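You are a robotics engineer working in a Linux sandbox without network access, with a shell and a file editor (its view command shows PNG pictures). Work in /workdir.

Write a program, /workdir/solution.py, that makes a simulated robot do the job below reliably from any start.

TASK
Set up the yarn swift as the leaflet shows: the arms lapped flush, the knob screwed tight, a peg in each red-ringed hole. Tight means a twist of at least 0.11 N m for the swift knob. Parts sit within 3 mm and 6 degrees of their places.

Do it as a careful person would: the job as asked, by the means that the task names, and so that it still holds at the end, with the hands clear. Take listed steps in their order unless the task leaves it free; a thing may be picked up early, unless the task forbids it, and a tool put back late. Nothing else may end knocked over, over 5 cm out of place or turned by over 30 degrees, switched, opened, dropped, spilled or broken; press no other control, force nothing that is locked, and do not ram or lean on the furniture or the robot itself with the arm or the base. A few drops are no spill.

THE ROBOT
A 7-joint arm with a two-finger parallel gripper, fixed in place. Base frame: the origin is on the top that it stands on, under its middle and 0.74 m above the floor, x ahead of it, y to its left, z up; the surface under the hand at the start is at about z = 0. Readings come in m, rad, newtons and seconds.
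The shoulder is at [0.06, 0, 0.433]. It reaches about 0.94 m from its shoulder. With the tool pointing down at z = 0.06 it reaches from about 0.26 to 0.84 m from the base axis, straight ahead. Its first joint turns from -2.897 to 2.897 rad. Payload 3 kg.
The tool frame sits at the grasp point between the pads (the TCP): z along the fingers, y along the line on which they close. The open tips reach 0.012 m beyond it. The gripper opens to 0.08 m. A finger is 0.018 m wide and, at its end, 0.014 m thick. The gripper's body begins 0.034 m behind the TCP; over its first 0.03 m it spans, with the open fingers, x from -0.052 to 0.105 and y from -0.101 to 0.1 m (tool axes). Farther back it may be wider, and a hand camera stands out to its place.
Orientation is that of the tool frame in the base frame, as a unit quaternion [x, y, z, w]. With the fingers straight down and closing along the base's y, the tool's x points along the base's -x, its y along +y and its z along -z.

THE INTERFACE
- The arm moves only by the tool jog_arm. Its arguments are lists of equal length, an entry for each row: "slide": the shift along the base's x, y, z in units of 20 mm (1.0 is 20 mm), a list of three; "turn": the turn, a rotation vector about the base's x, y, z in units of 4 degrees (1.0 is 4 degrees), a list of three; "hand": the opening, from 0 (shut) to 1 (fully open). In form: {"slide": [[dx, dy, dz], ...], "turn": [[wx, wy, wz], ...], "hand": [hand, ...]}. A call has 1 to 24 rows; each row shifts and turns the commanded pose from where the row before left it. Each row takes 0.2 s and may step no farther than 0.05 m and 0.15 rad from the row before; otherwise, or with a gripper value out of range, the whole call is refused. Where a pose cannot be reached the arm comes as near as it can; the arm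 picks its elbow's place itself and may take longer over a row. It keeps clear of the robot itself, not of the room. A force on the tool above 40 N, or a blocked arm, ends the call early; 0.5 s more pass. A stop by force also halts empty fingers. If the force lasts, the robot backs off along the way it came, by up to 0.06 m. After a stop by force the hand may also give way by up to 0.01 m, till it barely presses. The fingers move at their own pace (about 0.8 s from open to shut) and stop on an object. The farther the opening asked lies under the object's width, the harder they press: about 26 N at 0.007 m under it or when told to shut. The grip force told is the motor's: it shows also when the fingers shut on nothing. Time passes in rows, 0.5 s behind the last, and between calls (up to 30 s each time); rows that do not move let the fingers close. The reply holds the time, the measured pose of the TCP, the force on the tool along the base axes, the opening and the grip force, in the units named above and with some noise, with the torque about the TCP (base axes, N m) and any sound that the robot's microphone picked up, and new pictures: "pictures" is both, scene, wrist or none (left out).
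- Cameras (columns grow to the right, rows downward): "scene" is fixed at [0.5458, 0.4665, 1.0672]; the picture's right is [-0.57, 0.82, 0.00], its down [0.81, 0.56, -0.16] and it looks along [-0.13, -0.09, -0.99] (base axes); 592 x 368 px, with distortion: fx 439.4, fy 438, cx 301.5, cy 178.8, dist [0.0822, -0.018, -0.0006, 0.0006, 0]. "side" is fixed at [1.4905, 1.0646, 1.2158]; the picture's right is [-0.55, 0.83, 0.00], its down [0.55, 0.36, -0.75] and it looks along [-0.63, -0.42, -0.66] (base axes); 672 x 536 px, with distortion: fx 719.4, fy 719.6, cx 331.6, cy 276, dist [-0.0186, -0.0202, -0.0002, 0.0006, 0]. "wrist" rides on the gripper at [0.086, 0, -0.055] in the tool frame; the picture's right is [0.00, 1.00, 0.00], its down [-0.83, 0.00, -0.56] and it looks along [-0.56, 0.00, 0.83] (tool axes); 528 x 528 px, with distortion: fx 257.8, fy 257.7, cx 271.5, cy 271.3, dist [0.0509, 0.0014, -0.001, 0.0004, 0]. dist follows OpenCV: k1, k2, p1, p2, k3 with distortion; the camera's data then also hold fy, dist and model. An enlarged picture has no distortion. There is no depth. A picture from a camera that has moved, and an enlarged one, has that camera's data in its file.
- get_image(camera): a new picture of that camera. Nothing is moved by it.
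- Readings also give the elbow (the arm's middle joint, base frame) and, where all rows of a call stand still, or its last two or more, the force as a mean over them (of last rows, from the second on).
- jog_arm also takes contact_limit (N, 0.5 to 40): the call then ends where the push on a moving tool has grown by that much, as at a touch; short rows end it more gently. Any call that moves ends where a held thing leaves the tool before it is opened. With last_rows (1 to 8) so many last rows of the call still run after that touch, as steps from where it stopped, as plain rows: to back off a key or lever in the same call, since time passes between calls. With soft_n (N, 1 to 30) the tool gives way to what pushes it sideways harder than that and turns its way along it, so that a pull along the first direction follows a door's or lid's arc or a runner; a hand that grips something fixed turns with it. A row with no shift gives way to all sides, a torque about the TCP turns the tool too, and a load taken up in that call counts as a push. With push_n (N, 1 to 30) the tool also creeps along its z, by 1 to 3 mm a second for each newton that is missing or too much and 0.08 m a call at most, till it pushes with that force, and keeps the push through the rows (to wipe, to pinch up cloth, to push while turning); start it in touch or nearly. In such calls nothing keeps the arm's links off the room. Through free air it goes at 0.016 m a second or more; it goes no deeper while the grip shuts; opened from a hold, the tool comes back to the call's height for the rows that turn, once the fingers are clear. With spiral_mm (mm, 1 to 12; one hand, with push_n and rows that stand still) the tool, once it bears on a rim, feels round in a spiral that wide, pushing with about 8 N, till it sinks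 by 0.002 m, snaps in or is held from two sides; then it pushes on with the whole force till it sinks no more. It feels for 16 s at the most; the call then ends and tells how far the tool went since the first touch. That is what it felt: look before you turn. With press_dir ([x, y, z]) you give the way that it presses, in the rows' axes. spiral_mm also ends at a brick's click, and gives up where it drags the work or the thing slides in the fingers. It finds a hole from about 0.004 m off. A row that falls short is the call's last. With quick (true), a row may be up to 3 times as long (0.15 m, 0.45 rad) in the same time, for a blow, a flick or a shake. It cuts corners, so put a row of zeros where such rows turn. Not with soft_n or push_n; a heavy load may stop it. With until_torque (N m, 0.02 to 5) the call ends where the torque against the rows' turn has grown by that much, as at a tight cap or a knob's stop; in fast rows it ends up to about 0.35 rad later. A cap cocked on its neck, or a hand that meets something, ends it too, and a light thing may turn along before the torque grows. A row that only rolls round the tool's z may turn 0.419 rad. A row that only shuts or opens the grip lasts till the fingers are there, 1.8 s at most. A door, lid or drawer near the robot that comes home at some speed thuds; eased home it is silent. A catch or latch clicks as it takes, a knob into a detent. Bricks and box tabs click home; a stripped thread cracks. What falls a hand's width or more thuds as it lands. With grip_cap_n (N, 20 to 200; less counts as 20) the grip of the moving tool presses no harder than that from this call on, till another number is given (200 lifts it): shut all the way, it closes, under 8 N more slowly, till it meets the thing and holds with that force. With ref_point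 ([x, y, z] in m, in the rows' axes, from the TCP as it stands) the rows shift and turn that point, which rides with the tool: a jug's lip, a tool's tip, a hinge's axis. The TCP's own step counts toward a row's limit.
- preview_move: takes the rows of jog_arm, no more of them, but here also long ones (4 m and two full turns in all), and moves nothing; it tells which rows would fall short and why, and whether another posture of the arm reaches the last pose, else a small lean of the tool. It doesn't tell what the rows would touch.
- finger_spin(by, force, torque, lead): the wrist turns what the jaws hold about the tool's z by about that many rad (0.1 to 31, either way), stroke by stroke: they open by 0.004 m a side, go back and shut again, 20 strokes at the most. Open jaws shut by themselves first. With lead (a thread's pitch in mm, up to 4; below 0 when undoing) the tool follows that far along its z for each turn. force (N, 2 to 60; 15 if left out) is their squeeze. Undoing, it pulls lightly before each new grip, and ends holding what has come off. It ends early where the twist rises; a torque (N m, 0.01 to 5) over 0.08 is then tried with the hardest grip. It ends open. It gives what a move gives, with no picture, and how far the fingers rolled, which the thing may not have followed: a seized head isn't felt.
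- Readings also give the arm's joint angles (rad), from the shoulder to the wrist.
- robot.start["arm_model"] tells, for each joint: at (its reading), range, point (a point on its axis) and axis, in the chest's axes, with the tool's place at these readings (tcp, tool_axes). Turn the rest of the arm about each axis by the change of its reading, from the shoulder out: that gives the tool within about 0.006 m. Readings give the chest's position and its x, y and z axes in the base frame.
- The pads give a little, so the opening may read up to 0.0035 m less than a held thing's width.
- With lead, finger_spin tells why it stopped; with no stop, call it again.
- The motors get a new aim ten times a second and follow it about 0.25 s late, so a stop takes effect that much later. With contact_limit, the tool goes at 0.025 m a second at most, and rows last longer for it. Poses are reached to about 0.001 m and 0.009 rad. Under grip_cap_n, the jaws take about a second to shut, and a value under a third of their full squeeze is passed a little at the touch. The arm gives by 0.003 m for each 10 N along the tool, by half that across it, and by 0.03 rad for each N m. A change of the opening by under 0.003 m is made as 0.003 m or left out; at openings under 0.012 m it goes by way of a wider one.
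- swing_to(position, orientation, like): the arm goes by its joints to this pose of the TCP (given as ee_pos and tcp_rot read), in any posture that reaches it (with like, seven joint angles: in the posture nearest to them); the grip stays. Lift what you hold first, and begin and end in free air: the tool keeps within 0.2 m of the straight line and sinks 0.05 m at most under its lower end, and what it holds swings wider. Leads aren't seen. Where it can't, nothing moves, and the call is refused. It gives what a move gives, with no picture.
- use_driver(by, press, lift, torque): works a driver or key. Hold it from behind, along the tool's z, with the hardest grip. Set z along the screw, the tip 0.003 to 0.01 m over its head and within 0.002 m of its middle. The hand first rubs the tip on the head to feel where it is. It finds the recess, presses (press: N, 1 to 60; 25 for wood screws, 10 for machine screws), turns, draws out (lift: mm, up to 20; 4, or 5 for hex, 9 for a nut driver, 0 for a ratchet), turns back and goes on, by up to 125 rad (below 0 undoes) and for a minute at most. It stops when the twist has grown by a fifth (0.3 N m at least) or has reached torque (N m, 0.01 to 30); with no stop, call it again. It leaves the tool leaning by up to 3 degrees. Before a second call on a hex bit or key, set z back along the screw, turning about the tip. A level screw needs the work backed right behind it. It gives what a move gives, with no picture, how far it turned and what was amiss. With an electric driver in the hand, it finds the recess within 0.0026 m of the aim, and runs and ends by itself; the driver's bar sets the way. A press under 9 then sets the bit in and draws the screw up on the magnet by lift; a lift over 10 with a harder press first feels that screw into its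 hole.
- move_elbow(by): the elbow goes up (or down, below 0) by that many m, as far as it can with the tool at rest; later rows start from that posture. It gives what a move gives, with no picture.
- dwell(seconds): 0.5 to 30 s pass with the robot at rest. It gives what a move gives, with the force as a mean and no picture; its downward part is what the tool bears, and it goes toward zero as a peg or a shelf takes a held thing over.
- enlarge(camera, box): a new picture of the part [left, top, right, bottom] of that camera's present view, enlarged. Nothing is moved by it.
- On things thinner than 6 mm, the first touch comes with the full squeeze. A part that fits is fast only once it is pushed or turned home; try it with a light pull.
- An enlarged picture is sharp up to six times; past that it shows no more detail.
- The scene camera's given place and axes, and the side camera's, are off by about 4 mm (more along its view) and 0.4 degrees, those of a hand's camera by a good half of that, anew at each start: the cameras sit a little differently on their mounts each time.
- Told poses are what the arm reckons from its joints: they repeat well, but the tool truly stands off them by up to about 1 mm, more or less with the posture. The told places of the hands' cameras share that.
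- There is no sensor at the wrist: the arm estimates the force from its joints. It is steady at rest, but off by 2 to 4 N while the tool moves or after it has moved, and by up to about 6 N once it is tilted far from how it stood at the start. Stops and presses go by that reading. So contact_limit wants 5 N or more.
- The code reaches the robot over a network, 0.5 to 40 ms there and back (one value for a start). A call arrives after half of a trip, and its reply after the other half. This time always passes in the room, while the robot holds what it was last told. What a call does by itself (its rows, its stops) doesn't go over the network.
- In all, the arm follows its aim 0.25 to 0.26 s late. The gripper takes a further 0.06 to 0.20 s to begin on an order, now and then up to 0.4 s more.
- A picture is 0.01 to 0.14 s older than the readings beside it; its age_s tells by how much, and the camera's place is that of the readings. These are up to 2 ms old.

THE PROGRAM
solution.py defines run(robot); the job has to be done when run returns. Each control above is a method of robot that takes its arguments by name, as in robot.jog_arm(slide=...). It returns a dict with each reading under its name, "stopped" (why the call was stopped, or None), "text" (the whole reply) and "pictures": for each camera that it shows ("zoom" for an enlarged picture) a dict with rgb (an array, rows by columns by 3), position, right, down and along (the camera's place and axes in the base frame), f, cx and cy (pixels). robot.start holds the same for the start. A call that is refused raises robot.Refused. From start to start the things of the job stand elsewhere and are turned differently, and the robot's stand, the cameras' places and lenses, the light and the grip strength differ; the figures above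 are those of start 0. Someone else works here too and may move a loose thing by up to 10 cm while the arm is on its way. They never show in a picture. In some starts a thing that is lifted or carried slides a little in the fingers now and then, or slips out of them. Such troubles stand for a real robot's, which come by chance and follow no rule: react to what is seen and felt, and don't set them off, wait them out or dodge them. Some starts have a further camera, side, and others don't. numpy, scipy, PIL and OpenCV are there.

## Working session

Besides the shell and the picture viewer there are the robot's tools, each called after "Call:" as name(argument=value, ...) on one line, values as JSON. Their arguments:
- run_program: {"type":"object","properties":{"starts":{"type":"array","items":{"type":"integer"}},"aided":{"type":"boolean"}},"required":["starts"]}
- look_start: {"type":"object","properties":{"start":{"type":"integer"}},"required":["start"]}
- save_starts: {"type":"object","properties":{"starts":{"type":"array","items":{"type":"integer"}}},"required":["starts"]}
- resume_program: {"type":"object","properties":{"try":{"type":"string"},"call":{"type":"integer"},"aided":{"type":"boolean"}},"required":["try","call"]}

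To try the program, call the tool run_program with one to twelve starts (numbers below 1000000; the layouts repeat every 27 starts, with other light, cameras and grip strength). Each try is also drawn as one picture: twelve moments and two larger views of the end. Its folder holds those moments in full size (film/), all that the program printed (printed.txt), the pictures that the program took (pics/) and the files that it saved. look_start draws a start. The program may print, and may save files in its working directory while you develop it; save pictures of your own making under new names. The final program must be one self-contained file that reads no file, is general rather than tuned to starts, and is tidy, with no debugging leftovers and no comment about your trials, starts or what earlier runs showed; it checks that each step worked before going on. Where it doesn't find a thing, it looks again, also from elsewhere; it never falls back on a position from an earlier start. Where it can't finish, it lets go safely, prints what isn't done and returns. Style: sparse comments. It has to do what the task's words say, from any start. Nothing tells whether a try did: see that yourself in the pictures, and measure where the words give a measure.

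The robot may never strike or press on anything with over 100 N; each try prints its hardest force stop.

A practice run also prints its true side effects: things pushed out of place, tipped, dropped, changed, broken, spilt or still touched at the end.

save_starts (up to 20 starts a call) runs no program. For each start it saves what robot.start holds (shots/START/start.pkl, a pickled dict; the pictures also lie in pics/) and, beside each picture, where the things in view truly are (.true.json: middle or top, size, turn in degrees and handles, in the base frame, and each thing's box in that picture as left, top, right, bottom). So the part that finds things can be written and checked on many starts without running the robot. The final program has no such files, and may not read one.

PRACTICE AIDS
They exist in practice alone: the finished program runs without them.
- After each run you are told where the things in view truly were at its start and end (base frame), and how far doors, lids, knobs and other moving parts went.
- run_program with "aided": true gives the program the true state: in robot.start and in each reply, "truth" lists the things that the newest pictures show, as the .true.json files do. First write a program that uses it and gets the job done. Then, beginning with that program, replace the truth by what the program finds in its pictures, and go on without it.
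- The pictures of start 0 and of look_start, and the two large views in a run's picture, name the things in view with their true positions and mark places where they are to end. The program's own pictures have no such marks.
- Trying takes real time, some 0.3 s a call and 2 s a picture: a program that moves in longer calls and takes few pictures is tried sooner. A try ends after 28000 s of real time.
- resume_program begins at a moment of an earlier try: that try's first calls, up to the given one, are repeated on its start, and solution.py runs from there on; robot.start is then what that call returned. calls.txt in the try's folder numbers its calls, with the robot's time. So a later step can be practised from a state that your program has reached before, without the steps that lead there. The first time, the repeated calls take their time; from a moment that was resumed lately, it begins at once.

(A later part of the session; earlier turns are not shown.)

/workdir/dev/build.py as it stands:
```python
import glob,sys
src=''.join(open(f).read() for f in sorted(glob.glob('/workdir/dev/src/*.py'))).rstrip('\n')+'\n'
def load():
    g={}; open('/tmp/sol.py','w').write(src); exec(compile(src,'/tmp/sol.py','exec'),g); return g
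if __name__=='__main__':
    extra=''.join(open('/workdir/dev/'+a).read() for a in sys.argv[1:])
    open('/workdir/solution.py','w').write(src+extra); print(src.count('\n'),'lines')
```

Call:
run_program(starts=[212,213,214,215,216,217,218,219,220,221,222,223])

```text
start 212: the program ran to its end; ended at 655 s after 362 calls; force stops 0; side effects: none; picture: runs/048_start212/film.png
truly, at the start (base frame, m): swift foot middle [0.234, 0.457, 0.041], turned 90.0 degrees; thrust ring middle [0.382, 0.328, 0.005], turned -92.0 degrees; swift arm middle [0.3, 0.184, 0.009], turned -162.0 degrees; swift arm middle [0.334, -0.02, 0.009], turned 174.0 degrees; yarn peg middle [0.3, 0.593, 0.057], turned 90.0 degrees; yarn peg middle [0.3, 0.638, 0.057], turned 90.0 degrees; yarn peg middle [0.3, 0.683, 0.057], turned 90.0 degrees; yarn peg middle [0.3, 0.728, 0.057], turned 90.0 degrees; swift knob middle [0.488, 0.718, 0.014], turned -78.0 degrees; leaflet middle [-0.033, 0.434, 0.133], turned 91.0 degrees
truly, at the end (base frame, m): swift foot middle [0.233, 0.456, 0.041], turned 89.0 degrees; thrust ring middle [0.234, 0.456, 0.045], turned -103.0 degrees; swift arm middle [0.233, 0.455, 0.058], turned 37.0 degrees; swift arm middle [0.233, 0.455, 0.058], turned -53.0 degrees; yarn peg middle [0.149, 0.567, 0.1], turned 128.0 degrees; yarn peg middle [0.318, 0.344, 0.1], turned 139.0 degrees; yarn peg middle [0.345, 0.54, 0.1], turned 37.0 degrees; yarn peg middle [0.121, 0.371, 0.1], turned 37.0 degrees; swift knob middle [0.233, 0.456, 0.082], turned -100.0 degrees; leaflet middle [-0.033, 0.434, 0.133], turned 91.0 degrees

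start 213: the program ran to its end; ended at 646 s after 362 calls; force stops 0; side effects: none; picture: runs/048_start213/film.png
truly, at the start (base frame, m): swift foot middle [0.279, -0.339, 0.041], turned 37.0 degrees; thrust ring middle [0.652, -0.427, 0.005], turned 91.0 degrees; swift arm middle [0.109, -0.31, 0.009], turned -96.0 degrees; swift arm middle [-0.01, -0.342, 0.009], turned 101.0 degrees; yarn peg middle [0.592, -0.3, 0.057], turned 0.0 degrees; yarn peg middle [0.637, -0.3, 0.057], turned 0.0 degrees; yarn peg middle [0.682, -0.3, 0.057], turned 0.0 degrees; yarn peg middle [0.727, -0.3, 0.057], turned 0.0 degrees; swift knob middle [0.724, -0.441, 0.014], turned -59.0 degrees; leaflet middle [0.384, -0.029, 0.133], turned 0.0 degrees
truly, at the end (base frame, m): swift foot middle [0.279, -0.339, 0.041], turned 37.0 degrees; thrust ring middle [0.279, -0.339, 0.045], turned 80.0 degrees; swift arm middle [0.278, -0.339, 0.058], turned -105.0 degrees; swift arm middle [0.278, -0.339, 0.058], turned 165.0 degrees; yarn peg middle [0.242, -0.475, 0.1], turned 75.0 degrees; yarn peg middle [0.314, -0.204, 0.1], turned 76.0 degrees; yarn peg middle [0.414, -0.375, 0.1], turned -15.0 degrees; yarn peg middle [0.143, -0.304, 0.1], turned -4.0 degrees; swift knob middle [0.279, -0.339, 0.082], turned -84.0 degrees

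start 214: the program ran to its end; ended at 672 s after 364 calls; force stops 0; side effects: none; picture: runs/048_start214/film.png
truly, at the start (base frame, m): swift foot middle [0.414, -0.136, 0.041], turned 90.0 degrees; thrust ring middle [0.604, -0.005, 0.005], turned -81.0 degrees; swift arm middle [0.653, -0.276, 0.009], turned -113.0 degrees; swift arm middle [0.769, -0.375, 0.009], turned -127.0 degrees; yarn peg middle [0.324, 0.03, 0.057], turned 135.0 degrees; yarn peg middle [0.292, 0.062, 0.057], turned 135.0 degrees; yarn peg middle [0.26, 0.094, 0.057], turned 135.0 degrees; yarn peg middle [0.228, 0.125, 0.057], turned 135.0 degrees; swift knob middle [0.307, 0.257, 0.014], turned 62.0 degrees
truly, at the end (base frame, m): swift foot middle [0.414, -0.136, 0.041], turned 88.0 degrees; thrust ring middle [0.415, -0.136, 0.045], turned -92.0 degrees; swift arm middle [0.414, -0.136, 0.058], turned 0.0 degrees; swift arm middle [0.414, -0.136, 0.058], turned -90.0 degrees; yarn peg middle [0.274, -0.135, 0.1], turned 174.0 degrees; yarn peg middle [0.554, -0.137, 0.1], turned 175.0 degrees; yarn peg middle [0.414, -0.276, 0.1], turned 85.0 degrees; yarn peg middle [0.415, 0.004, 0.1], turned -155.0 degrees; swift knob middle [0.414, -0.136, 0.082], turned 76.0 degrees

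start 215: the program ran to its end; ended at 628 s after 342 calls; force stops 0; side effects: none; picture: runs/048_start215/film.png
truly, at the start (base frame, m): swift foot middle [0.44, 0.355, 0.041], turned -153.0 degrees; thrust ring middle [0.573, 0.451, 0.005], turned 5.0 degrees; swift arm middle [0.377, 0.151, 0.009], turned 2.0 degrees; swift arm middle [0.32, 0.012, 0.009], turned 169.0 degrees; yarn peg middle [0.35, 0.543, 0.057], turned 90.0 degrees; yarn peg middle [0.35, 0.588, 0.057], turned 90.0 degrees; yarn peg middle [0.35, 0.633, 0.057], turned 90.0 degrees; yarn peg middle [0.35, 0.678, 0.057], turned 90.0 degrees; swift knob middle [0.471, 0.535, 0.014], turned 166.0 degrees
truly, at the end (base frame, m): swift foot middle [0.44, 0.355, 0.041], turned -154.0 degrees; thrust ring middle [0.44, 0.354, 0.045], turned 3.0 degrees; swift arm middle [0.44, 0.354, 0.058], turned -38.0 degrees; swift arm middle [0.44, 0.354, 0.058], turned -128.0 degrees; yarn peg middle [0.55, 0.268, 0.1], turned 143.0 degrees; yarn peg middle [0.329, 0.44, 0.1], turned 142.0 degrees; yarn peg middle [0.354, 0.243, 0.1], turned 93.0 degrees; yarn peg middle [0.526, 0.465, 0.1], turned 52.0 degrees; swift knob middle [0.44, 0.355, 0.082], turned 178.0 degrees; leaflet middle [0.137, 0.441, 0.133], turned 105.0 degrees

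start 216: the program ran to its end; ended at 132 s after 104 calls; force stops 0; side effects: none; picture: runs/048_start216/film.png
truly, at the start (base frame, m): swift foot middle [0.271, 0.42, 0.041], turned -177.0 degrees; thrust ring middle [0.298, 0.211, 0.005], turned 130.0 degrees; swift arm middle [0.558, 0.277, 0.009], turned 110.0 degrees; swift arm middle [0.715, 0.339, 0.009], turned -76.0 degrees; yarn peg middle [0.207, 0.3, 0.057], turned 180.0 degrees; yarn peg middle [0.162, 0.3, 0.057], turned 180.0 degrees; yarn peg middle [0.117, 0.3, 0.057], turned 180.0 degrees; yarn peg middle [0.072, 0.3, 0.057], turned 180.0 degrees; swift knob middle [0.075, 0.481, 0.014], turned 54.0 degrees; leaflet middle [0.459, -0.046, 0.133], turned -179.0 degrees
truly, at the end (base frame, m): swift foot middle [0.271, 0.42, 0.041], turned -177.0 degrees; thrust ring middle [0.298, 0.211, 0.005], turned 130.0 degrees; swift arm middle [0.558, 0.277, 0.009], turned 110.0 degrees; swift arm middle [0.715, 0.339, 0.009], turned -76.0 degrees; yarn peg middle [0.207, 0.3, 0.057], turned 180.0 degrees; yarn peg middle [0.162, 0.3, 0.057], turned 180.0 degrees; yarn peg middle [0.117, 0.3, 0.057], turned 180.0 degrees; yarn peg middle [0.072, 0.3, 0.057], turned 180.0 degrees; swift knob middle [0.075, 0.481, 0.014], turned 54.0 degrees; leaflet middle [0.459, -0.046, 0.133], turned -179.0 degrees
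Not done: the rack cannot be measured. Not fitted: ring, lower arm, upper arm, knob, peg 1, peg 2, peg 3, peg 4.

start 217: the program ran to its end; ended at 688 s after 386 calls; force stops 0; side effects: none; picture: runs/048_start217/film.png
truly, at the start (base frame, m): swift foot middle [0.563, 0.069, 0.041], turned -87.0 degrees; thrust ring middle [0.653, 0.329, 0.005], turned 136.0 degrees; swift arm middle [0.346, -0.088, 0.009], turned 123.0 degrees; swift arm middle [0.265, -0.192, 0.009], turned 147.0 degrees; yarn peg middle [0.631, 0.207, 0.057], turned 45.0 degrees; yarn peg middle [0.663, 0.239, 0.057], turned 45.0 degrees; yarn peg middle [0.695, 0.271, 0.057], turned 45.0 degrees; yarn peg middle [0.726, 0.303, 0.057], turned 45.0 degrees; swift knob middle [0.717, 0.17, 0.014], turned 177.0 degrees; leaflet middle [0.294, 0.321, 0.133], turned 46.0 degrees
truly, at the end (base frame, m): swift foot middle [0.562, 0.069, 0.041], turned -87.0 degrees; thrust ring middle [0.562, 0.07, 0.045], turned 143.0 degrees; swift arm middle [0.562, 0.069, 0.058], turned 172.0 degrees; swift arm middle [0.562, 0.069, 0.058], turned 82.0 degrees; yarn peg middle [0.542, -0.07, 0.1], turned -43.0 degrees; yarn peg middle [0.582, 0.208, 0.1], turned 87.0 degrees; yarn peg middle [0.423, 0.088, 0.1], turned -2.0 degrees; yarn peg middle [0.701, 0.049, 0.1], turned -2.0 degrees; swift knob middle [0.562, 0.069, 0.082], turned 179.0 degrees
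Trying again: a part slipped out of the fingers

start 218: the program ran to its end; ended at 693 s after 370 calls; force stops 0; side effects: none; picture: runs/048_start218/film.png
truly, at the start (base frame, m): swift foot middle [0.645, 0.045, 0.041], turned 77.0 degrees; thrust ring middle [0.469, -0.149, 0.005], turned 157.0 degrees; swift arm middle [0.691, -0.206, 0.009], turned 28.0 degrees; swift arm middle [0.778, -0.385, 0.009], turned -114.0 degrees; yarn peg middle [0.43, 0.065, 0.057], turned 135.0 degrees; yarn peg middle [0.398, 0.097, 0.057], turned 135.0 degrees; yarn peg middle [0.366, 0.129, 0.057], turned 135.0 degrees; yarn peg middle [0.334, 0.161, 0.057], turned 135.0 degrees; swift knob middle [0.492, -0.037, 0.014], turned -125.0 degrees; leaflet middle [0.364, -0.328, 0.133], turned 137.0 degrees
truly, at the end (base frame, m): swift foot middle [0.645, 0.045, 0.041], turned 76.0 degrees; thrust ring middle [0.646, 0.045, 0.045], turned 147.0 degrees; swift arm middle [0.645, 0.044, 0.058], turned 60.0 degrees; swift arm middle [0.645, 0.044, 0.058], turned -30.0 degrees; yarn peg middle [0.574, -0.076, 0.1], turned 64.0 degrees; yarn peg middle [0.716, 0.165, 0.1], turned 65.0 degrees; yarn peg middle [0.766, -0.026, 0.1], turned 154.0 degrees; yarn peg middle [0.524, 0.115, 0.1], turned 135.0 degrees; swift knob middle [0.645, 0.045, 0.082], turned -113.0 degrees

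start 219: the program ran to its end; ended at 677 s after 420 calls; force stops 0; side effects: none; picture: runs/048_start219/film.png
truly, at the start (base frame, m): swift foot middle [0.484, 0.024, 0.041], turned 153.0 degrees; thrust ring middle [0.696, 0.033, 0.005], turned -50.0 degrees; swift arm middle [0.36, -0.183, 0.009], turned -31.0 degrees; swift arm middle [0.225, -0.25, 0.009], turned 140.0 degrees; yarn peg middle [0.631, 0.136, 0.057], turned 45.0 degrees; yarn peg middle [0.663, 0.168, 0.057], turned 45.0 degrees; yarn peg middle [0.695, 0.2, 0.057], turned 45.0 degrees; yarn peg middle [0.726, 0.232, 0.057], turned 45.0 degrees; swift knob middle [0.689, -0.063, 0.014], turned 159.0 degrees
truly, at the end (base frame, m): swift foot middle [0.484, 0.024, 0.041], turned 153.0 degrees; thrust ring middle [0.484, 0.023, 0.045], turned -60.0 degrees; swift arm middle [0.485, 0.024, 0.058], turned -22.0 degrees; swift arm middle [0.485, 0.024, 0.058], turned -112.0 degrees; yarn peg middle [0.631, 0.136, 0.057], turned 45.0 degrees; yarn peg middle [0.663, 0.168, 0.057], turned 45.0 degrees; yarn peg middle [0.695, 0.2, 0.057], turned 45.0 degrees; yarn peg middle [0.726, 0.232, 0.057], turned 45.0 degrees; swift knob middle [0.689, -0.063, 0.014], turned 159.0 degrees
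Not done: the knob could not be grasped. Not fitted: knob, peg 1, peg 2, peg 3, peg 4.

start 220: the program ran to its end; ended at 687 s after 374 calls; force stops 0; side effects: none; picture: runs/048_start220/film.png
truly, at the start (base frame, m): swift foot middle [0.359, 0.358, 0.041], turned -89.0 degrees; thrust ring middle [0.347, 0.195, 0.005], turned -3.0 degrees; swift arm middle [0.63, 0.322, 0.009], turned 63.0 degrees; swift arm middle [0.818, 0.332, 0.009], turned -83.0 degrees; yarn peg middle [0.207, 0.3, 0.057], turned 180.0 degrees; yarn peg middle [0.162, 0.3, 0.057], turned 180.0 degrees; yarn peg middle [0.117, 0.3, 0.057], turned 180.0 degrees; yarn peg middle [0.072, 0.3, 0.057], turned 180.0 degrees; swift knob middle [0.406, 0.501, 0.014], turned -88.0 degrees; leaflet middle [0.46, 0.021, 0.133], turned -180.0 degrees
truly, at the end (base frame, m): swift foot middle [0.359, 0.358, 0.041], turned -92.0 degrees; thrust ring middle [0.359, 0.358, 0.045], turned 25.0 degrees; swift arm middle [0.359, 0.357, 0.058], turned 44.0 degrees; swift arm middle [0.359, 0.357, 0.058], turned -46.0 degrees; yarn peg middle [0.258, 0.26, 0.1], turned -135.0 degrees; yarn peg middle [0.46, 0.454, 0.1], turned -155.0 degrees; yarn peg middle [0.457, 0.257, 0.1], turned 94.0 degrees; yarn peg middle [0.261, 0.458, 0.1], turned -117.0 degrees; swift knob middle [0.359, 0.358, 0.082], turned -96.0 degrees

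start 221: the program ran to its end; ended at 738 s after 398 calls; force stops 0; side effects: none; picture: runs/048_start221/film.png
truly, at the start (base frame, m): 
truly, at the end (base frame, m): swift foot middle [0.456, 0.257, 0.041], turned -56.0 degrees; thrust ring middle [0.456, 0.256, 0.045], turned 159.0 degrees; swift arm middle [0.456, 0.256, 0.058], turned -139.0 degrees; swift arm middle [0.456, 0.256, 0.058], turned -49.0 degrees; yarn peg middle [0.35, 0.165, 0.1], turned -139.0 degrees; yarn peg middle [0.562, 0.347, 0.1], turned -169.0 degrees; yarn peg middle [0.547, 0.15, 0.1], turned -91.0 degrees; yarn peg middle [0.364, 0.362, 0.1], turned -158.0 degrees; swift knob middle [0.456, 0.257, 0.082], turned 142.0 degrees; leaflet middle [0.442, 0.025, 0.133], turned 176.0 degrees

start 222: the program ran to its end; ended at 638 s after 344 calls; force stops 0; side effects: none; picture: runs/048_start222/film.png
truly, at the start (base frame, m): swift foot middle [0.564, 0.128, 0.041], turned -172.0 degrees; thrust ring middle [0.735, 0.036, 0.005], turned -151.0 degrees; swift arm middle [0.657, -0.177, 0.009], turned 80.0 degrees; swift arm middle [0.742, -0.364, 0.009], turned -146.0 degrees; yarn peg middle [0.43, 0.065, 0.057], turned 135.0 degrees; yarn peg middle [0.398, 0.097, 0.057], turned 135.0 degrees; yarn peg middle [0.366, 0.129, 0.057], turned 135.0 degrees; yarn peg middle [0.334, 0.161, 0.057], turned 135.0 degrees; swift knob middle [0.504, -0.079, 0.014], turned 176.0 degrees; leaflet middle [0.359, -0.323, 0.133], turned 133.0 degrees
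truly, at the end (base frame, m): swift foot middle [0.564, 0.127, 0.041], turned -172.0 degrees; thrust ring middle [0.564, 0.127, 0.045], turned -152.0 degrees; swift arm middle [0.563, 0.127, 0.058], turned 52.0 degrees; swift arm middle [0.564, 0.127, 0.058], turned -38.0 degrees; yarn peg middle [0.477, 0.016, 0.1], turned -133.0 degrees; yarn peg middle [0.65, 0.237, 0.1], turned -134.0 degrees; yarn peg middle [0.674, 0.041, 0.1], turned 137.0 degrees; yarn peg middle [0.453, 0.213, 0.1], turned 137.0 degrees; swift knob middle [0.564, 0.127, 0.082], turned -179.0 degrees; lantern cane middle [0.281, 0.38, 0.047], turned 135.0 degrees; lantern cane middle [0.308, 0.407, 0.047], turned 135.0 degrees; lantern cane middle [0.254, 0.353, 0.047], turned 135.0 degrees; lantern cane middle [0.227, 0.326, 0.047], turned 135.0 degrees; lantern cane middle [0.2, 0.299, 0.047], turned 135.0 degrees; lantern cane middle [0.173, 0.272, 0.047], turned 135.0 degrees

start 223: the program ran to its end; ended at 661 s after 354 calls; force stops 0; side effects: none; picture: runs/048_start223/film.png
truly, at the start (base frame, m): swift foot middle [0.549, 0.216, 0.041], turned -46.0 degrees; thrust ring middle [0.034, 0.403, 0.005], turned -154.0 degrees; swift arm middle [0.525, 0.443, 0.009], turned -166.0 degrees; swift arm middle [0.819, 0.275, 0.009], turned -97.0 degrees; yarn peg middle [0.207, 0.3, 0.057], turned -180.0 degrees; yarn peg middle [0.162, 0.3, 0.057], turned -180.0 degrees; yarn peg middle [0.117, 0.3, 0.057], turned -180.0 degrees; yarn peg middle [0.072, 0.3, 0.057], turned -180.0 degrees; swift knob middle [0.368, 0.282, 0.014], turned -160.0 degrees; leaflet middle [0.432, -0.051, 0.133], turned 178.0 degrees
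truly, at the end (base frame, m): swift foot middle [0.548, 0.216, 0.041], turned -47.0 degrees; thrust ring middle [0.549, 0.216, 0.045], turned -165.0 degrees; swift arm middle [0.548, 0.216, 0.058], turned -143.0 degrees; swift arm middle [0.548, 0.216, 0.058], turned -54.0 degrees; yarn peg middle [0.436, 0.132, 0.1], turned 37.0 degrees; yarn peg middle [0.661, 0.299, 0.1], turned -173.0 degrees; yarn peg middle [0.631, 0.103, 0.1], turned -96.0 degrees; yarn peg middle [0.465, 0.328, 0.1], turned -162.0 degrees; swift knob middle [0.548, 0.216, 0.082], turned -151.0 degrees
```

View /workdir/runs/048_start216/film.png

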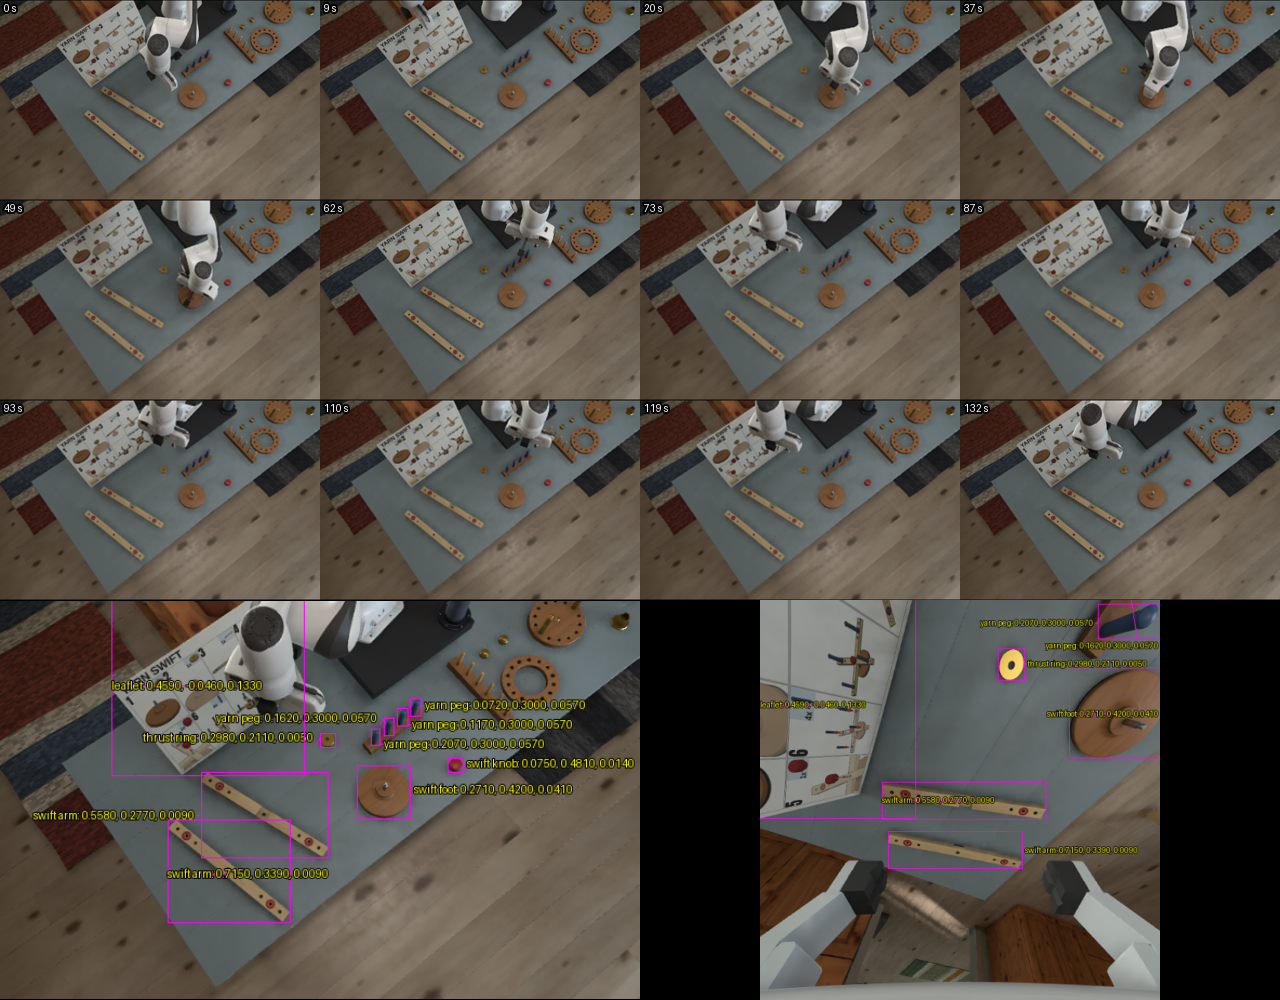

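View /workdir/runs/048_start219/film.png

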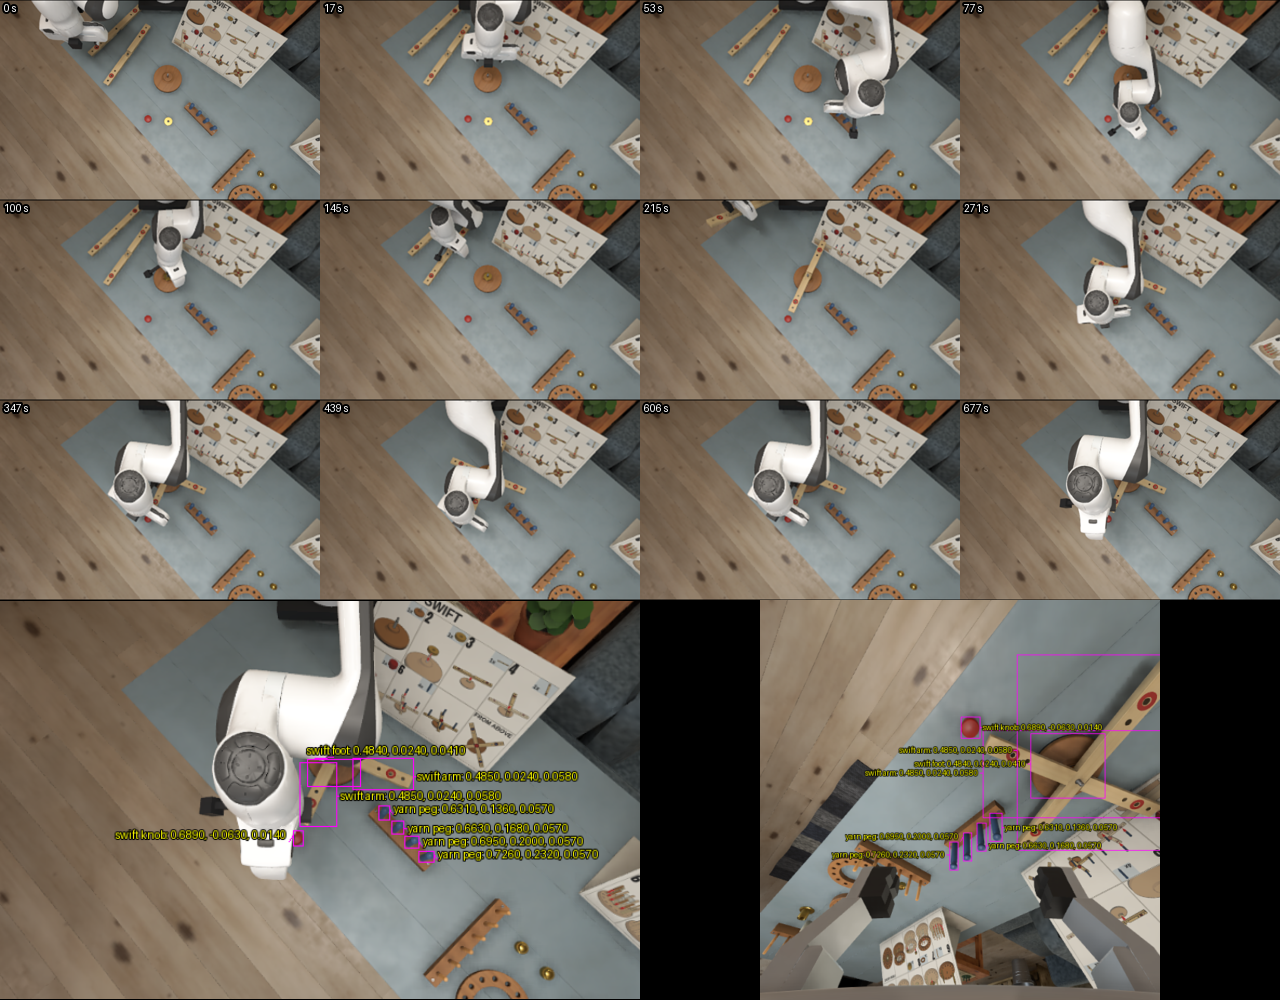

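```bash
cd /workdir/runs; ls 048_start216/pics | grep png | tr '\n' ' '; echo; ls 048_start219/pics | grep png | tr '\n' ' '; cat ../dev/dbg.py; cat ../dev/snap.py; cat ../dev/rp.py
```

```text
000_scene.png 000_side.png 000_wrist.png 002_scene.png 010_scene.png 021_wrist.png 025_wrist.png 033_wrist.png 037_wrist.png 045_wrist.png 049_wrist.png 056_zoom.png 060_wrist.png 061_scene.png 071_scene.png 079_zoom.png 083_wrist.png 084_scene.png 092_scene.png 100_zoom.png 105_wrist.png 106_scene.png 114_scene.png 
000_scene.png 000_side.png 000_wrist.png 002_scene.png 007_scene.png 017_wrist.png 020_wrist.png 029_wrist.png 032_wrist.png 041_wrist.png 044_wrist.png 054_zoom.png 062_zoom.png 066_zoom.png 080_zoom.png 081_wrist.png 093_zoom.png 101_wrist.png 102_zoom.png 108_wrist.png 109_zoom.png 113_wrist.png 114_zoom.png 129_zoom.png 130_wrist.png 135_zoom.png 136_wrist.png 137_wrist.png 147_zoom.png 148_wrist.png 159_wrist.png 160_zoom.png 164_wrist.png 165_zoom.png 180_zoom.png 181_wrist.png 185_zoom.png 186_wrist.png 187_wrist.png 188_wrist.png 198_zoom.png 199_wrist.png 206_zoom.png 210_zoom.png 214_wrist.png 217_zoom.png 225_zoom.png 233_zoom.png 236_zoom.png 241_wrist.png 244_zoom.png 251_zoom.png 259_zoom.png 262_zoom.png 267_wrist.png 270_zoom.png 277_zoom.png 285_zoom.png 288_zoom.png 293_wrist.png 298_zoom.png 305_zoom.png 313_zoom.png 316_zoom.png 320_wrist.png 324_zoom.png 331_zoom.png 339_zoom.png 342_zoom.png 346_wrist.png 349_zoom.png 357_zoom.png 365_zoom.png 368_zoom.png 374_wrist.png 377_zoom.png 384_zoom.png 392_zoom.png 395_zoom.png 399_wrist.png 402_zoom.png 410_zoom.png 417_zoom.png 420_zoom.png 425_wrist.png 428_zoom.png 435_zoom.png 442_zoom.png 446_zoom.png 450_wrist.png 453_zoom.png 460_zoom.png 

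# ---- dev harness
import pickle as _pk, os as _os, time as _time, traceback as _tb, functools as _ft
np.set_printoptions(precision=4, suppress=True, linewidth=200)
class _Rec:
    def __init__(s, robot):
        s.r=robot; s.start=robot.start; s.Refused=robot.Refused; s.n=0; s.f=open('log.pkl','wb'); s.put('start',{},robot.start); s.truth={}; s.t=0
    def put(s,name,kw,r):
        r=dict(r); r['pictures']={k:dict(v,rgb=cv2.imencode('.png',v['rgb'])[1]) for k,v in (r.get('pictures') or {}).items()}
        _pk.dump((name,kw,r),s.f); s.f.flush()
    def __getattr__(s,name):
        def call(**kw):
            r=getattr(s.r,name)(**kw); s.n+=1; s.put(name,kw,r); _note(s,name,kw,r); return r
        return call
def _note(s,name,kw,r):
    s.t=r.get('t',s.t)
    for t in r.get('truth') or []:
        o=s.truth.get(t['name'])
        if o and t['centre'][2]<.045 and t['name'] in('thrust ring','swift knob','swift foot') and length(np.subtract(o[0]['centre'],t['centre']))>.003 and o[0]['centre'][2]<.045: print(f'   #{s.n} MOVED',t['name'],o[0]['centre'],t['centre'])
    for n in set(t['name'] for t in r.get('truth') or []): s.truth[n]=[t for t in r['truth'] if t['name']==n]
    odd=[l for l in r['text'].split('\n') if 'reach' in l]
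    if r.get('stopped') or odd or name=='finger_spin': print(f'   #{s.n} t{s.t} {name}',r.get('ee_pos'),'F',r.get('wrist_force'),'op',r.get('opening'),str(r.get('stopped'))[:90],[o[:120] for o in odd],r.get('fingers rolled',''),r.get('joint angles') if odd else '')
_R=[None]; _D=[0]
_print=print
def print(*a):
    if type(_R[0]).__name__=='Replay': _print(*a)
    else:
        with open('log.txt','a') as f: _print(*a,file=f)
def _fr(f): return f'{np.round(f.p*1000,1)} y{np.degrees(bearing(f.R[:,0])):.1f} t{np.round(np.degrees(f.R[:2,2]),1)}'
def _trace(cls,name,after=None):
    old=getattr(cls,name)
    @_ft.wraps(old)
    def new(self,*a,**k):
        args=[x for x in a if isinstance(x,(str,float,int))]
        if not after: print(' '*_D[0]+f'> {name}{args} #{_R[0].n} t{_R[0].t}')
        _D[0]+=1
        try: r=old(self,*a,**k)
        finally: _D[0]-=1
        if after: print(' '*_D[0]+f'{name}{args} #{_R[0].n} ->',r if isinstance(r,(bool,np.bool_,float)) else '',after(self,*a))
        return r
    setattr(cls,name,new)
_fit=fit; _Q=[]; _F=[0]
def fit(views,shape,guess,*a,**k):
    r=_fit(views,shape,guess,*a,**k); _Q.append(round(float(r[1]),2))
    _F[0]=r[0]
    if 'HOOK' in globals(): HOOK(views,shape,guess,r)
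    return r
def _q():
    q=list(_Q); _Q.clear(); return f'q{q}'
def _near(f,key):
    T=[t for n,l in _R[0].truth.items() if key.split()[-1] in n or key.split()[0] in n for t in l if 'lantern' not in n]
    if not T: return ''
    t=min(T,key=lambda t:length((np.array(t['centre'])-f.p)[:2])); return f" truth {t['centre']} y{t['yaw']} t{t['tilt']}"
def _at(s,n): return (_fr(s.at[n])+_near(s.at[n],n) if n in s.at else 'none')+' '+_q()
for _n in ('survey','calibrate','pick','drag','put_down','insert','find','find_swift','screw_on','release','spin_cross','wipe_off','overturn','inspect','prepare_cross','mount','stand_down'): _trace(Job,_n)
_trace(Job,'survey',lambda s:''.join(f'\n    {n} {_fr(f)}' for n,f in s.at.items())+f'\n    fixtures {[(len(c),np.round(c.mean(0),2)) for c,m in list(s.bench.fixtures.values())[2:]]} '+_q())
_trace(Job,'calibrate',lambda s:f'{s.hand.wrist_shift.p*1000} {Rotation.from_matrix(s.hand.wrist_shift.R).as_rotvec()} '+_at(s,'foot'))
_trace(Job,'plan_cross',lambda s:f'{np.degrees(s.angle):.0f}')
_trace(Job,'locate',lambda s,n:_at(s,n)+f' pose {s.hand.pose} q3 {s.hand.state["joint angles"][2]}')
_trace(Job,'measure_held',lambda s:f'{np.round(s.held.p*1000,1)} up {np.round(np.degrees(s.held.R[:2,2]),1)} '+_q()+f' pose {s.hand.pose} q3 {s.hand.state["joint angles"][2]}')
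_trace(Job,'measure_foot',lambda s:_at(s,'foot'))
_trace(Job,'measure_cross',lambda s,n,*a:_at(s,n))
_trace(Job,'leave',lambda s,*n:_q()+' fit '+_fr(_F[0]))
_trace(Job,'identify',lambda s,n,g:(_fr(s.at[n])+f' up {s.at[n].R[:,2]}'+_near(s.at[n],n) if n in s.at else 'none')+f' q{max(_Q)}'+_q()[:0])
_trace(Job,'take_bearings',lambda s:f'scene {s.hand.scene_shift*1000} rack '+_at(s,'rack'))
_plan=Job.plan
def _pl(s,b,n):
    t=_time.process_time(); r=_plan(s,b,n)
    if b is s.bench: print(' '*_D[0]+f'plan {n} {r[0]:.1f} {grasps(KINDS[n],b.at[n])[r[1]]} cpu {_time.process_time()-t:.1f}')
    return r
Job.plan=_pl
_work=Job.work
def _wk(s):
    try: _work(s)
    except Exception as e:
        print(_tb.format_exc()[-600:]); _print(repr(e)[:200])
        for c in ('wrist','scene'): _R[0].get_image(camera=c)
        raise
Job.work=_wk
_run=run
def run(robot):
    _R[0]=robot if type(robot).__name__=='Replay' else _Rec(robot); t0=_time.process_time()
    try: _run(_R[0])
    except Exception as e:
        print(_tb.format_exc()[-700:]); _print(repr(e))
        for c in ('wrist','scene'): _R[0].get_image(camera=c)
        print([(t['name'],t['centre'],t['tilt']) for l in _R[0].truth.values() for t in l if 'lantern' not in t['name']])
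    print('calls',_R[0].n,'t',_R[0].t,'cpu',round(_time.process_time()-t0))
def _dump(j):
    fr=lambda f:f and (f.p,f.R)
    return dict(start={k:v for k,v in _R[0].start.items() if k!='pictures'},at={k:fr(f) for k,f in j.at.items()},fix=j.bench.fixtures,held=fr(j.held),plain={k:getattr(j,k) for k in ('holding','built','angle','racked','room','arms_told_apart','hole')},
          hand={k:getattr(j.hand,k) for k in ('scene_shift','tone','asked','width')},state={k:v for k,v in j.hand.state.items() if k!='pictures'},shift=fr(j.hand.wrist_shift),truth=_R[0].truth)
def _keep(name):
    old=getattr(Job,name)
    def new(s,*a):
        if type(_R[0]).__name__!='Replay':
            with open('states.pkl','ab') as f: _pk.dump((_R[0].n,name,_dump(s)),f)
        return old(s,*a)
    setattr(Job,name,new)
for _n in ('persist','pick','insert','put_down','drag','find','overturn'): _keep(_n)
"""snap(run, n): Job of the current code, with the state that the run's own code had after call n (at next call)"""
import rp,pickle,os,io,contextlib,numpy as np,build
G=build.load(); globals().update(G)
np.set_printoptions(precision=3,suppress=True,linewidth=190)
def state(run,n):
    p=f'/tmp/snap_{run}_{n}.pkl'; q=f'/workdir/runs/{run}/states.pkl'
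    if os.path.exists(q):
        f=open(q,'rb')
        while f.peek(1):
            m,_,S=pickle.load(f)
            if m==n: return dict(S,start=rp.dec(rp.readlog(run)[0][2]))
    if not os.path.exists(p):
        O=rp.load(run); R=rp.Replay(run,O,n); jobs=[]; init=O['Job'].__init__
        def new(s,r): init(s,r); jobs.append(s)
        O['Job'].__init__=new; O['print']=lambda *a:0
        with contextlib.redirect_stdout(io.StringIO()):
            try: O['run'](R)
            except rp.End: pass
        j=jobs[0]; fr=lambda f:f and (f.p,f.R)
        pickle.dump(dict(start=R.start,at={k:fr(f) for k,f in j.at.items()},fix=j.bench.fixtures,held=fr(j.held),plain={k:getattr(j,k) for k in ('holding','built','angle','racked','room','arms_told_apart','hole')},
          hand={k:getattr(j.hand,k) for k in ('scene_shift','tone','asked','width')},state={k:v for k,v in j.hand.state.items() if k!='pictures'},shift=fr(j.hand.wrist_shift),truth=R.truth),open(p,'wb'))
    return pickle.load(open(p,'rb'))
class Rb:
    def __init__(s,start): s.start=start
def snap(run,n):
    S=state(run,n); j=Job(Rb(S['start'])); j.at.update({k:Frame(*f) for k,f in S['at'].items()}); F=S['fix']; F=F if isinstance(F,dict) else dict(zip(('leaflet','second leaflet','clutter'),[f for f in F if f[0] is not None and not np.allclose(f[0][0],STAND[0]) and not np.allclose(f[0][0],BASE[0])])); j.bench.fixtures.update(F); j.held=S['held'] and Frame(*S['held'])
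    vars(j).update(S['plain']); vars(j.hand).update(S['hand']); j.hand.state,j.hand.wrist_shift,j.truth=S['state'],Frame(*S['shift']),S['truth']; return j
def why(j,pose,opening,skip=()):
    b=j.bench; out=[f'spare {b.chain.solve(pose[None])[1][0]:.2f}']; f=tool_frame(pose); boxes=HAND_BOXES+finger_boxes(opening)
    for n,(c,m) in b.obstacles(skip).items():
        l=f.inverse()(c); g=[length(l-np.clip(l,*x)).min()-m for x in boxes]
        if min(g)<.012: out.append(f'{n}:box{np.argmin(g)} {min(g)*1000:.0f}')
    return ' '.join(out)
"""replay: rp.py RUN [call numbers to draw...] ; draws last fit made after each given call"""
import sys,pickle,glob,os,numpy as np,cv2,importlib
sys.path.insert(0,'/workdir/dev')
def readlog(run):
    f=open(glob.glob(f'/workdir/runs/{run}/log.pkl')[0],'rb'); L=[]
    while True:
        try: L.append(pickle.load(f))
        except Exception: return L
def dec(r): return dict(r,pictures={k:dict(v,rgb=cv2.imdecode(v['rgb'],1)) for k,v in r['pictures'].items()})
class End(BaseException): pass
class Replay:
    class Refused(Exception): pass
    def __init__(s,run,G,stop=None): s.L=readlog(run); s.start=dec(s.L[0][2]); s.n=0; s.t=0; s.truth={}; s.G=G; s.stop=stop
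    def __getattr__(s,name):
        def call(**kw):
            s.n+=1
            if s.n>=len(s.L) or (s.stop and s.n>s.stop) or s.L[s.n][0]!=name: print('replay ends at',s.n,name); raise End()
            r=dec(s.L[s.n][2]); s.G['_note'](s,name,kw,r); return r
        return call
def load(run=None):
    import build
    src=open(glob.glob(f'/workdir/runs/{run}/solution.py')[0]).read() if run else build.src+open('/workdir/dev/dbg.py').read()
    open('/tmp/sol_rp.py','w').write(src); G={}; exec(compile(src,'/tmp/sol_rp.py','exec'),G); return G
def draw(G,v,shape,frame,size=528,tag=''):
    sc=size/v.rgb.shape[0]
    im=cv2.resize(np.uint8(255*(v.rgb[:,:,::-1]/255)**.7*(0.7+0.3*v.seen[...,None])),None,fx=sc,fy=sc,interpolation=cv2.INTER_CUBIC)
    for c,P,n in v.outline(shape,frame):
        u=v.project(frame(P)); q,ok=v.edges(frame(P),n,c,.001)
        for a,b,o in zip(u,q,ok):
            good=o and np.linalg.norm(a-b)<max(1,.0003*v.zoom(frame(P)))
            cv2.circle(im,tuple(((a+.5)*sc*16-8).astype(int)),16,(0,255,0) if good else (0,0,255),-1,cv2.LINE_AA,4)
    cv2.putText(im,tag,(4,16),0,.5,(0,255,255),1); return im[:,:size] if im.shape[1]>=size else np.pad(im,((0,0),(0,size-im.shape[1]),(0,0)))
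def grid(ims,out='/workdir/view/r.png',cols=3):
    ims=list(ims); cols=min(cols,len(ims))
    while len(ims)%cols: ims.append(ims[0]*0)
    cv2.imwrite(out,np.vstack([np.hstack(ims[k:k+cols]) for k in range(0,len(ims),cols)]))
if __name__=='__main__':
    run=sys.argv[1]; own=os.environ.get('OWN'); want=[int(a) for a in sys.argv[2:]]; G=load(run if own else None); R=Replay(run,G,max(want) if want else None); got={}
    def hook(views,shape,guess,r):
        if R.n in want and (R.n not in got or r[1]>=got[R.n][0]): got[R.n]=(r[1],[draw(G,v,shape,r[0],int(os.environ.get('S',440)),f'#{R.n} q{r[1]:.2f}') for v in views])
    G['HOOK']=hook
    try: G['run'](R)
    except End: pass
    if got: grid([i for k in sorted(got) for i in got[k][1]],cols=4)
```

```bash
cd /workdir/runs; python3 - <<'E'
import cv2,numpy as np
ims=[]
for f in ['048_start216/pics/056_zoom','048_start216/pics/079_zoom','048_start216/pics/100_zoom','048_start216/pics/060_wrist','048_start219/pics/206_zoom','048_start219/pics/210_zoom','048_start219/pics/233_zoom','048_start219/pics/236_zoom']:
    im=cv2.resize(cv2.imread(f+'.png'),(380,380)); cv2.putText(im,f[9:12]+' '+f.split('/')[-1],(4,16),0,.5,(0,255,255),1); ims.append(im)
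cv2.imwrite('/workdir/view/r.png',np.vstack([np.hstack(ims[:4]),np.hstack(ims[4:])]))
E
cd ../dev; python3 build.py dbg.py
```

```text
1766 lines
```

View /workdir/view/r.png

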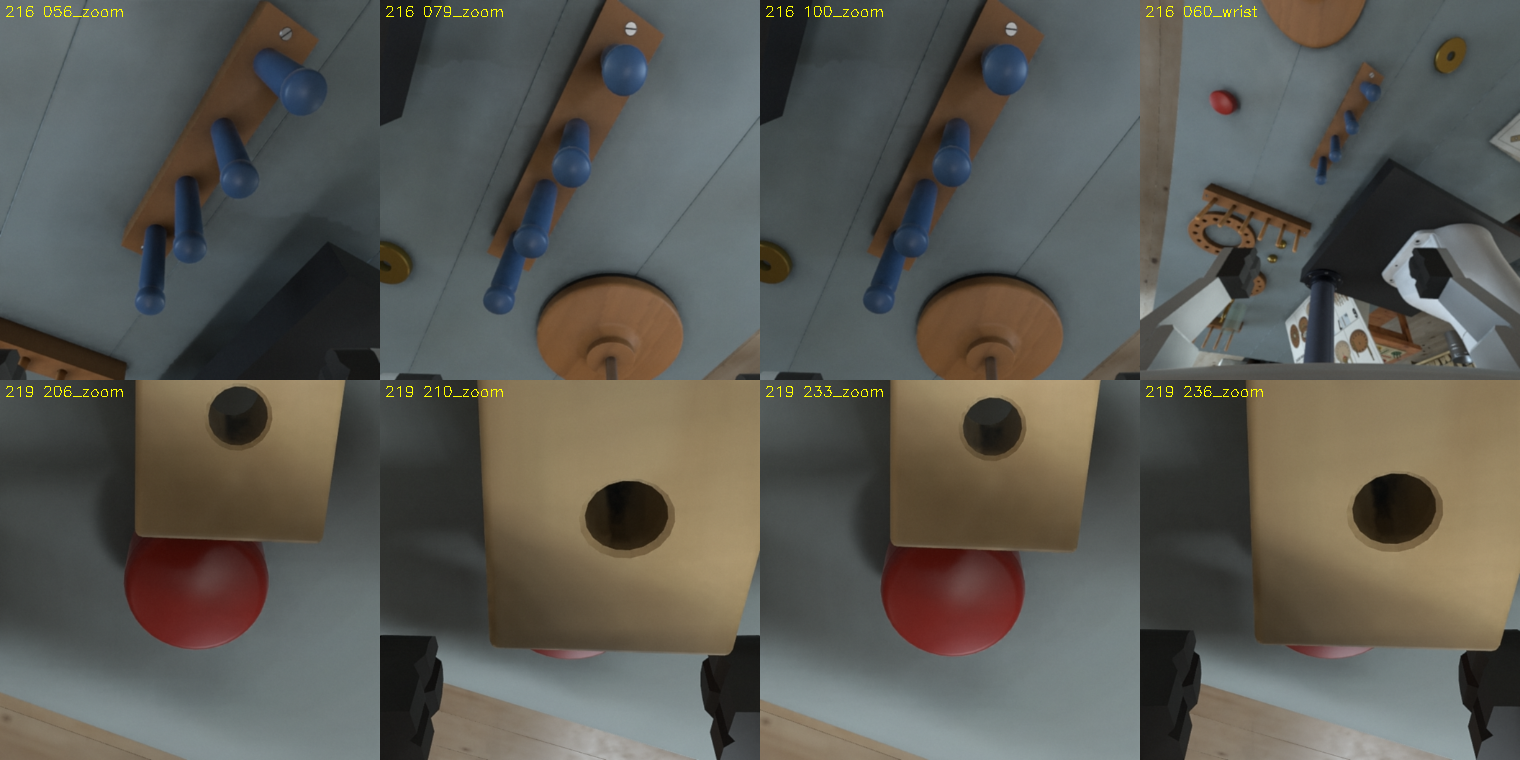

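Call:
run_program(starts=[216,219], aided=true)

```text
start 216: the program ran to its end; ended at 125 s after 101 calls; force stops 0; side effects: none; picture: runs/049_start216/film.png
truly, at the start (base frame, m): swift foot middle [0.271, 0.42, 0.041], turned -177.0 degrees; thrust ring middle [0.298, 0.211, 0.005], turned 130.0 degrees; swift arm middle [0.558, 0.277, 0.009], turned 110.0 degrees; swift arm middle [0.715, 0.339, 0.009], turned -76.0 degrees; yarn peg middle [0.207, 0.3, 0.057], turned 180.0 degrees; yarn peg middle [0.162, 0.3, 0.057], turned 180.0 degrees; yarn peg middle [0.117, 0.3, 0.057], turned 180.0 degrees; yarn peg middle [0.072, 0.3, 0.057], turned 180.0 degrees; swift knob middle [0.075, 0.481, 0.014], turned 54.0 degrees; leaflet middle [0.459, -0.046, 0.133], turned -179.0 degrees
truly, at the end (base frame, m): swift foot middle [0.271, 0.42, 0.041], turned -177.0 degrees; thrust ring middle [0.298, 0.211, 0.005], turned 130.0 degrees; swift arm middle [0.558, 0.277, 0.009], turned 110.0 degrees; swift arm middle [0.715, 0.339, 0.009], turned -76.0 degrees; yarn peg middle [0.207, 0.3, 0.057], turned 180.0 degrees; yarn peg middle [0.162, 0.3, 0.057], turned 180.0 degrees; yarn peg middle [0.117, 0.3, 0.057], turned 180.0 degrees; yarn peg middle [0.072, 0.3, 0.057], turned 180.0 degrees; swift knob middle [0.075, 0.481, 0.014], turned 54.0 degrees; leaflet middle [0.459, -0.046, 0.133], turned -179.0 degrees
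Trouble('the rack cannot be measured')

start 219: the program ran to its end; ended at 697 s after 455 calls; force stops 0; side effects: none; picture: runs/049_start219/film.png
truly, at the start (base frame, m): swift foot middle [0.484, 0.024, 0.041], turned 153.0 degrees; thrust ring middle [0.696, 0.033, 0.005], turned -50.0 degrees; swift arm middle [0.36, -0.183, 0.009], turned -31.0 degrees; swift arm middle [0.225, -0.25, 0.009], turned 140.0 degrees; yarn peg middle [0.631, 0.136, 0.057], turned 45.0 degrees; yarn peg middle [0.663, 0.168, 0.057], turned 45.0 degrees; yarn peg middle [0.695, 0.2, 0.057], turned 45.0 degrees; yarn peg middle [0.726, 0.232, 0.057], turned 45.0 degrees; swift knob middle [0.689, -0.063, 0.014], turned 159.0 degrees
truly, at the end (base frame, m): swift foot middle [0.484, 0.024, 0.041], turned 153.0 degrees; thrust ring middle [0.484, 0.023, 0.045], turned -39.0 degrees; swift arm middle [0.484, 0.024, 0.058], turned -22.0 degrees; swift arm middle [0.484, 0.023, 0.058], turned -112.0 degrees; yarn peg middle [0.631, 0.136, 0.057], turned 45.0 degrees; yarn peg middle [0.663, 0.168, 0.057], turned 45.0 degrees; yarn peg middle [0.695, 0.2, 0.057], turned 45.0 degrees; yarn peg middle [0.726, 0.232, 0.057], turned 45.0 degrees; swift knob middle [0.689, -0.063, 0.014], turned 159.0 degrees
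Trouble('the knob could not be grasped')
```

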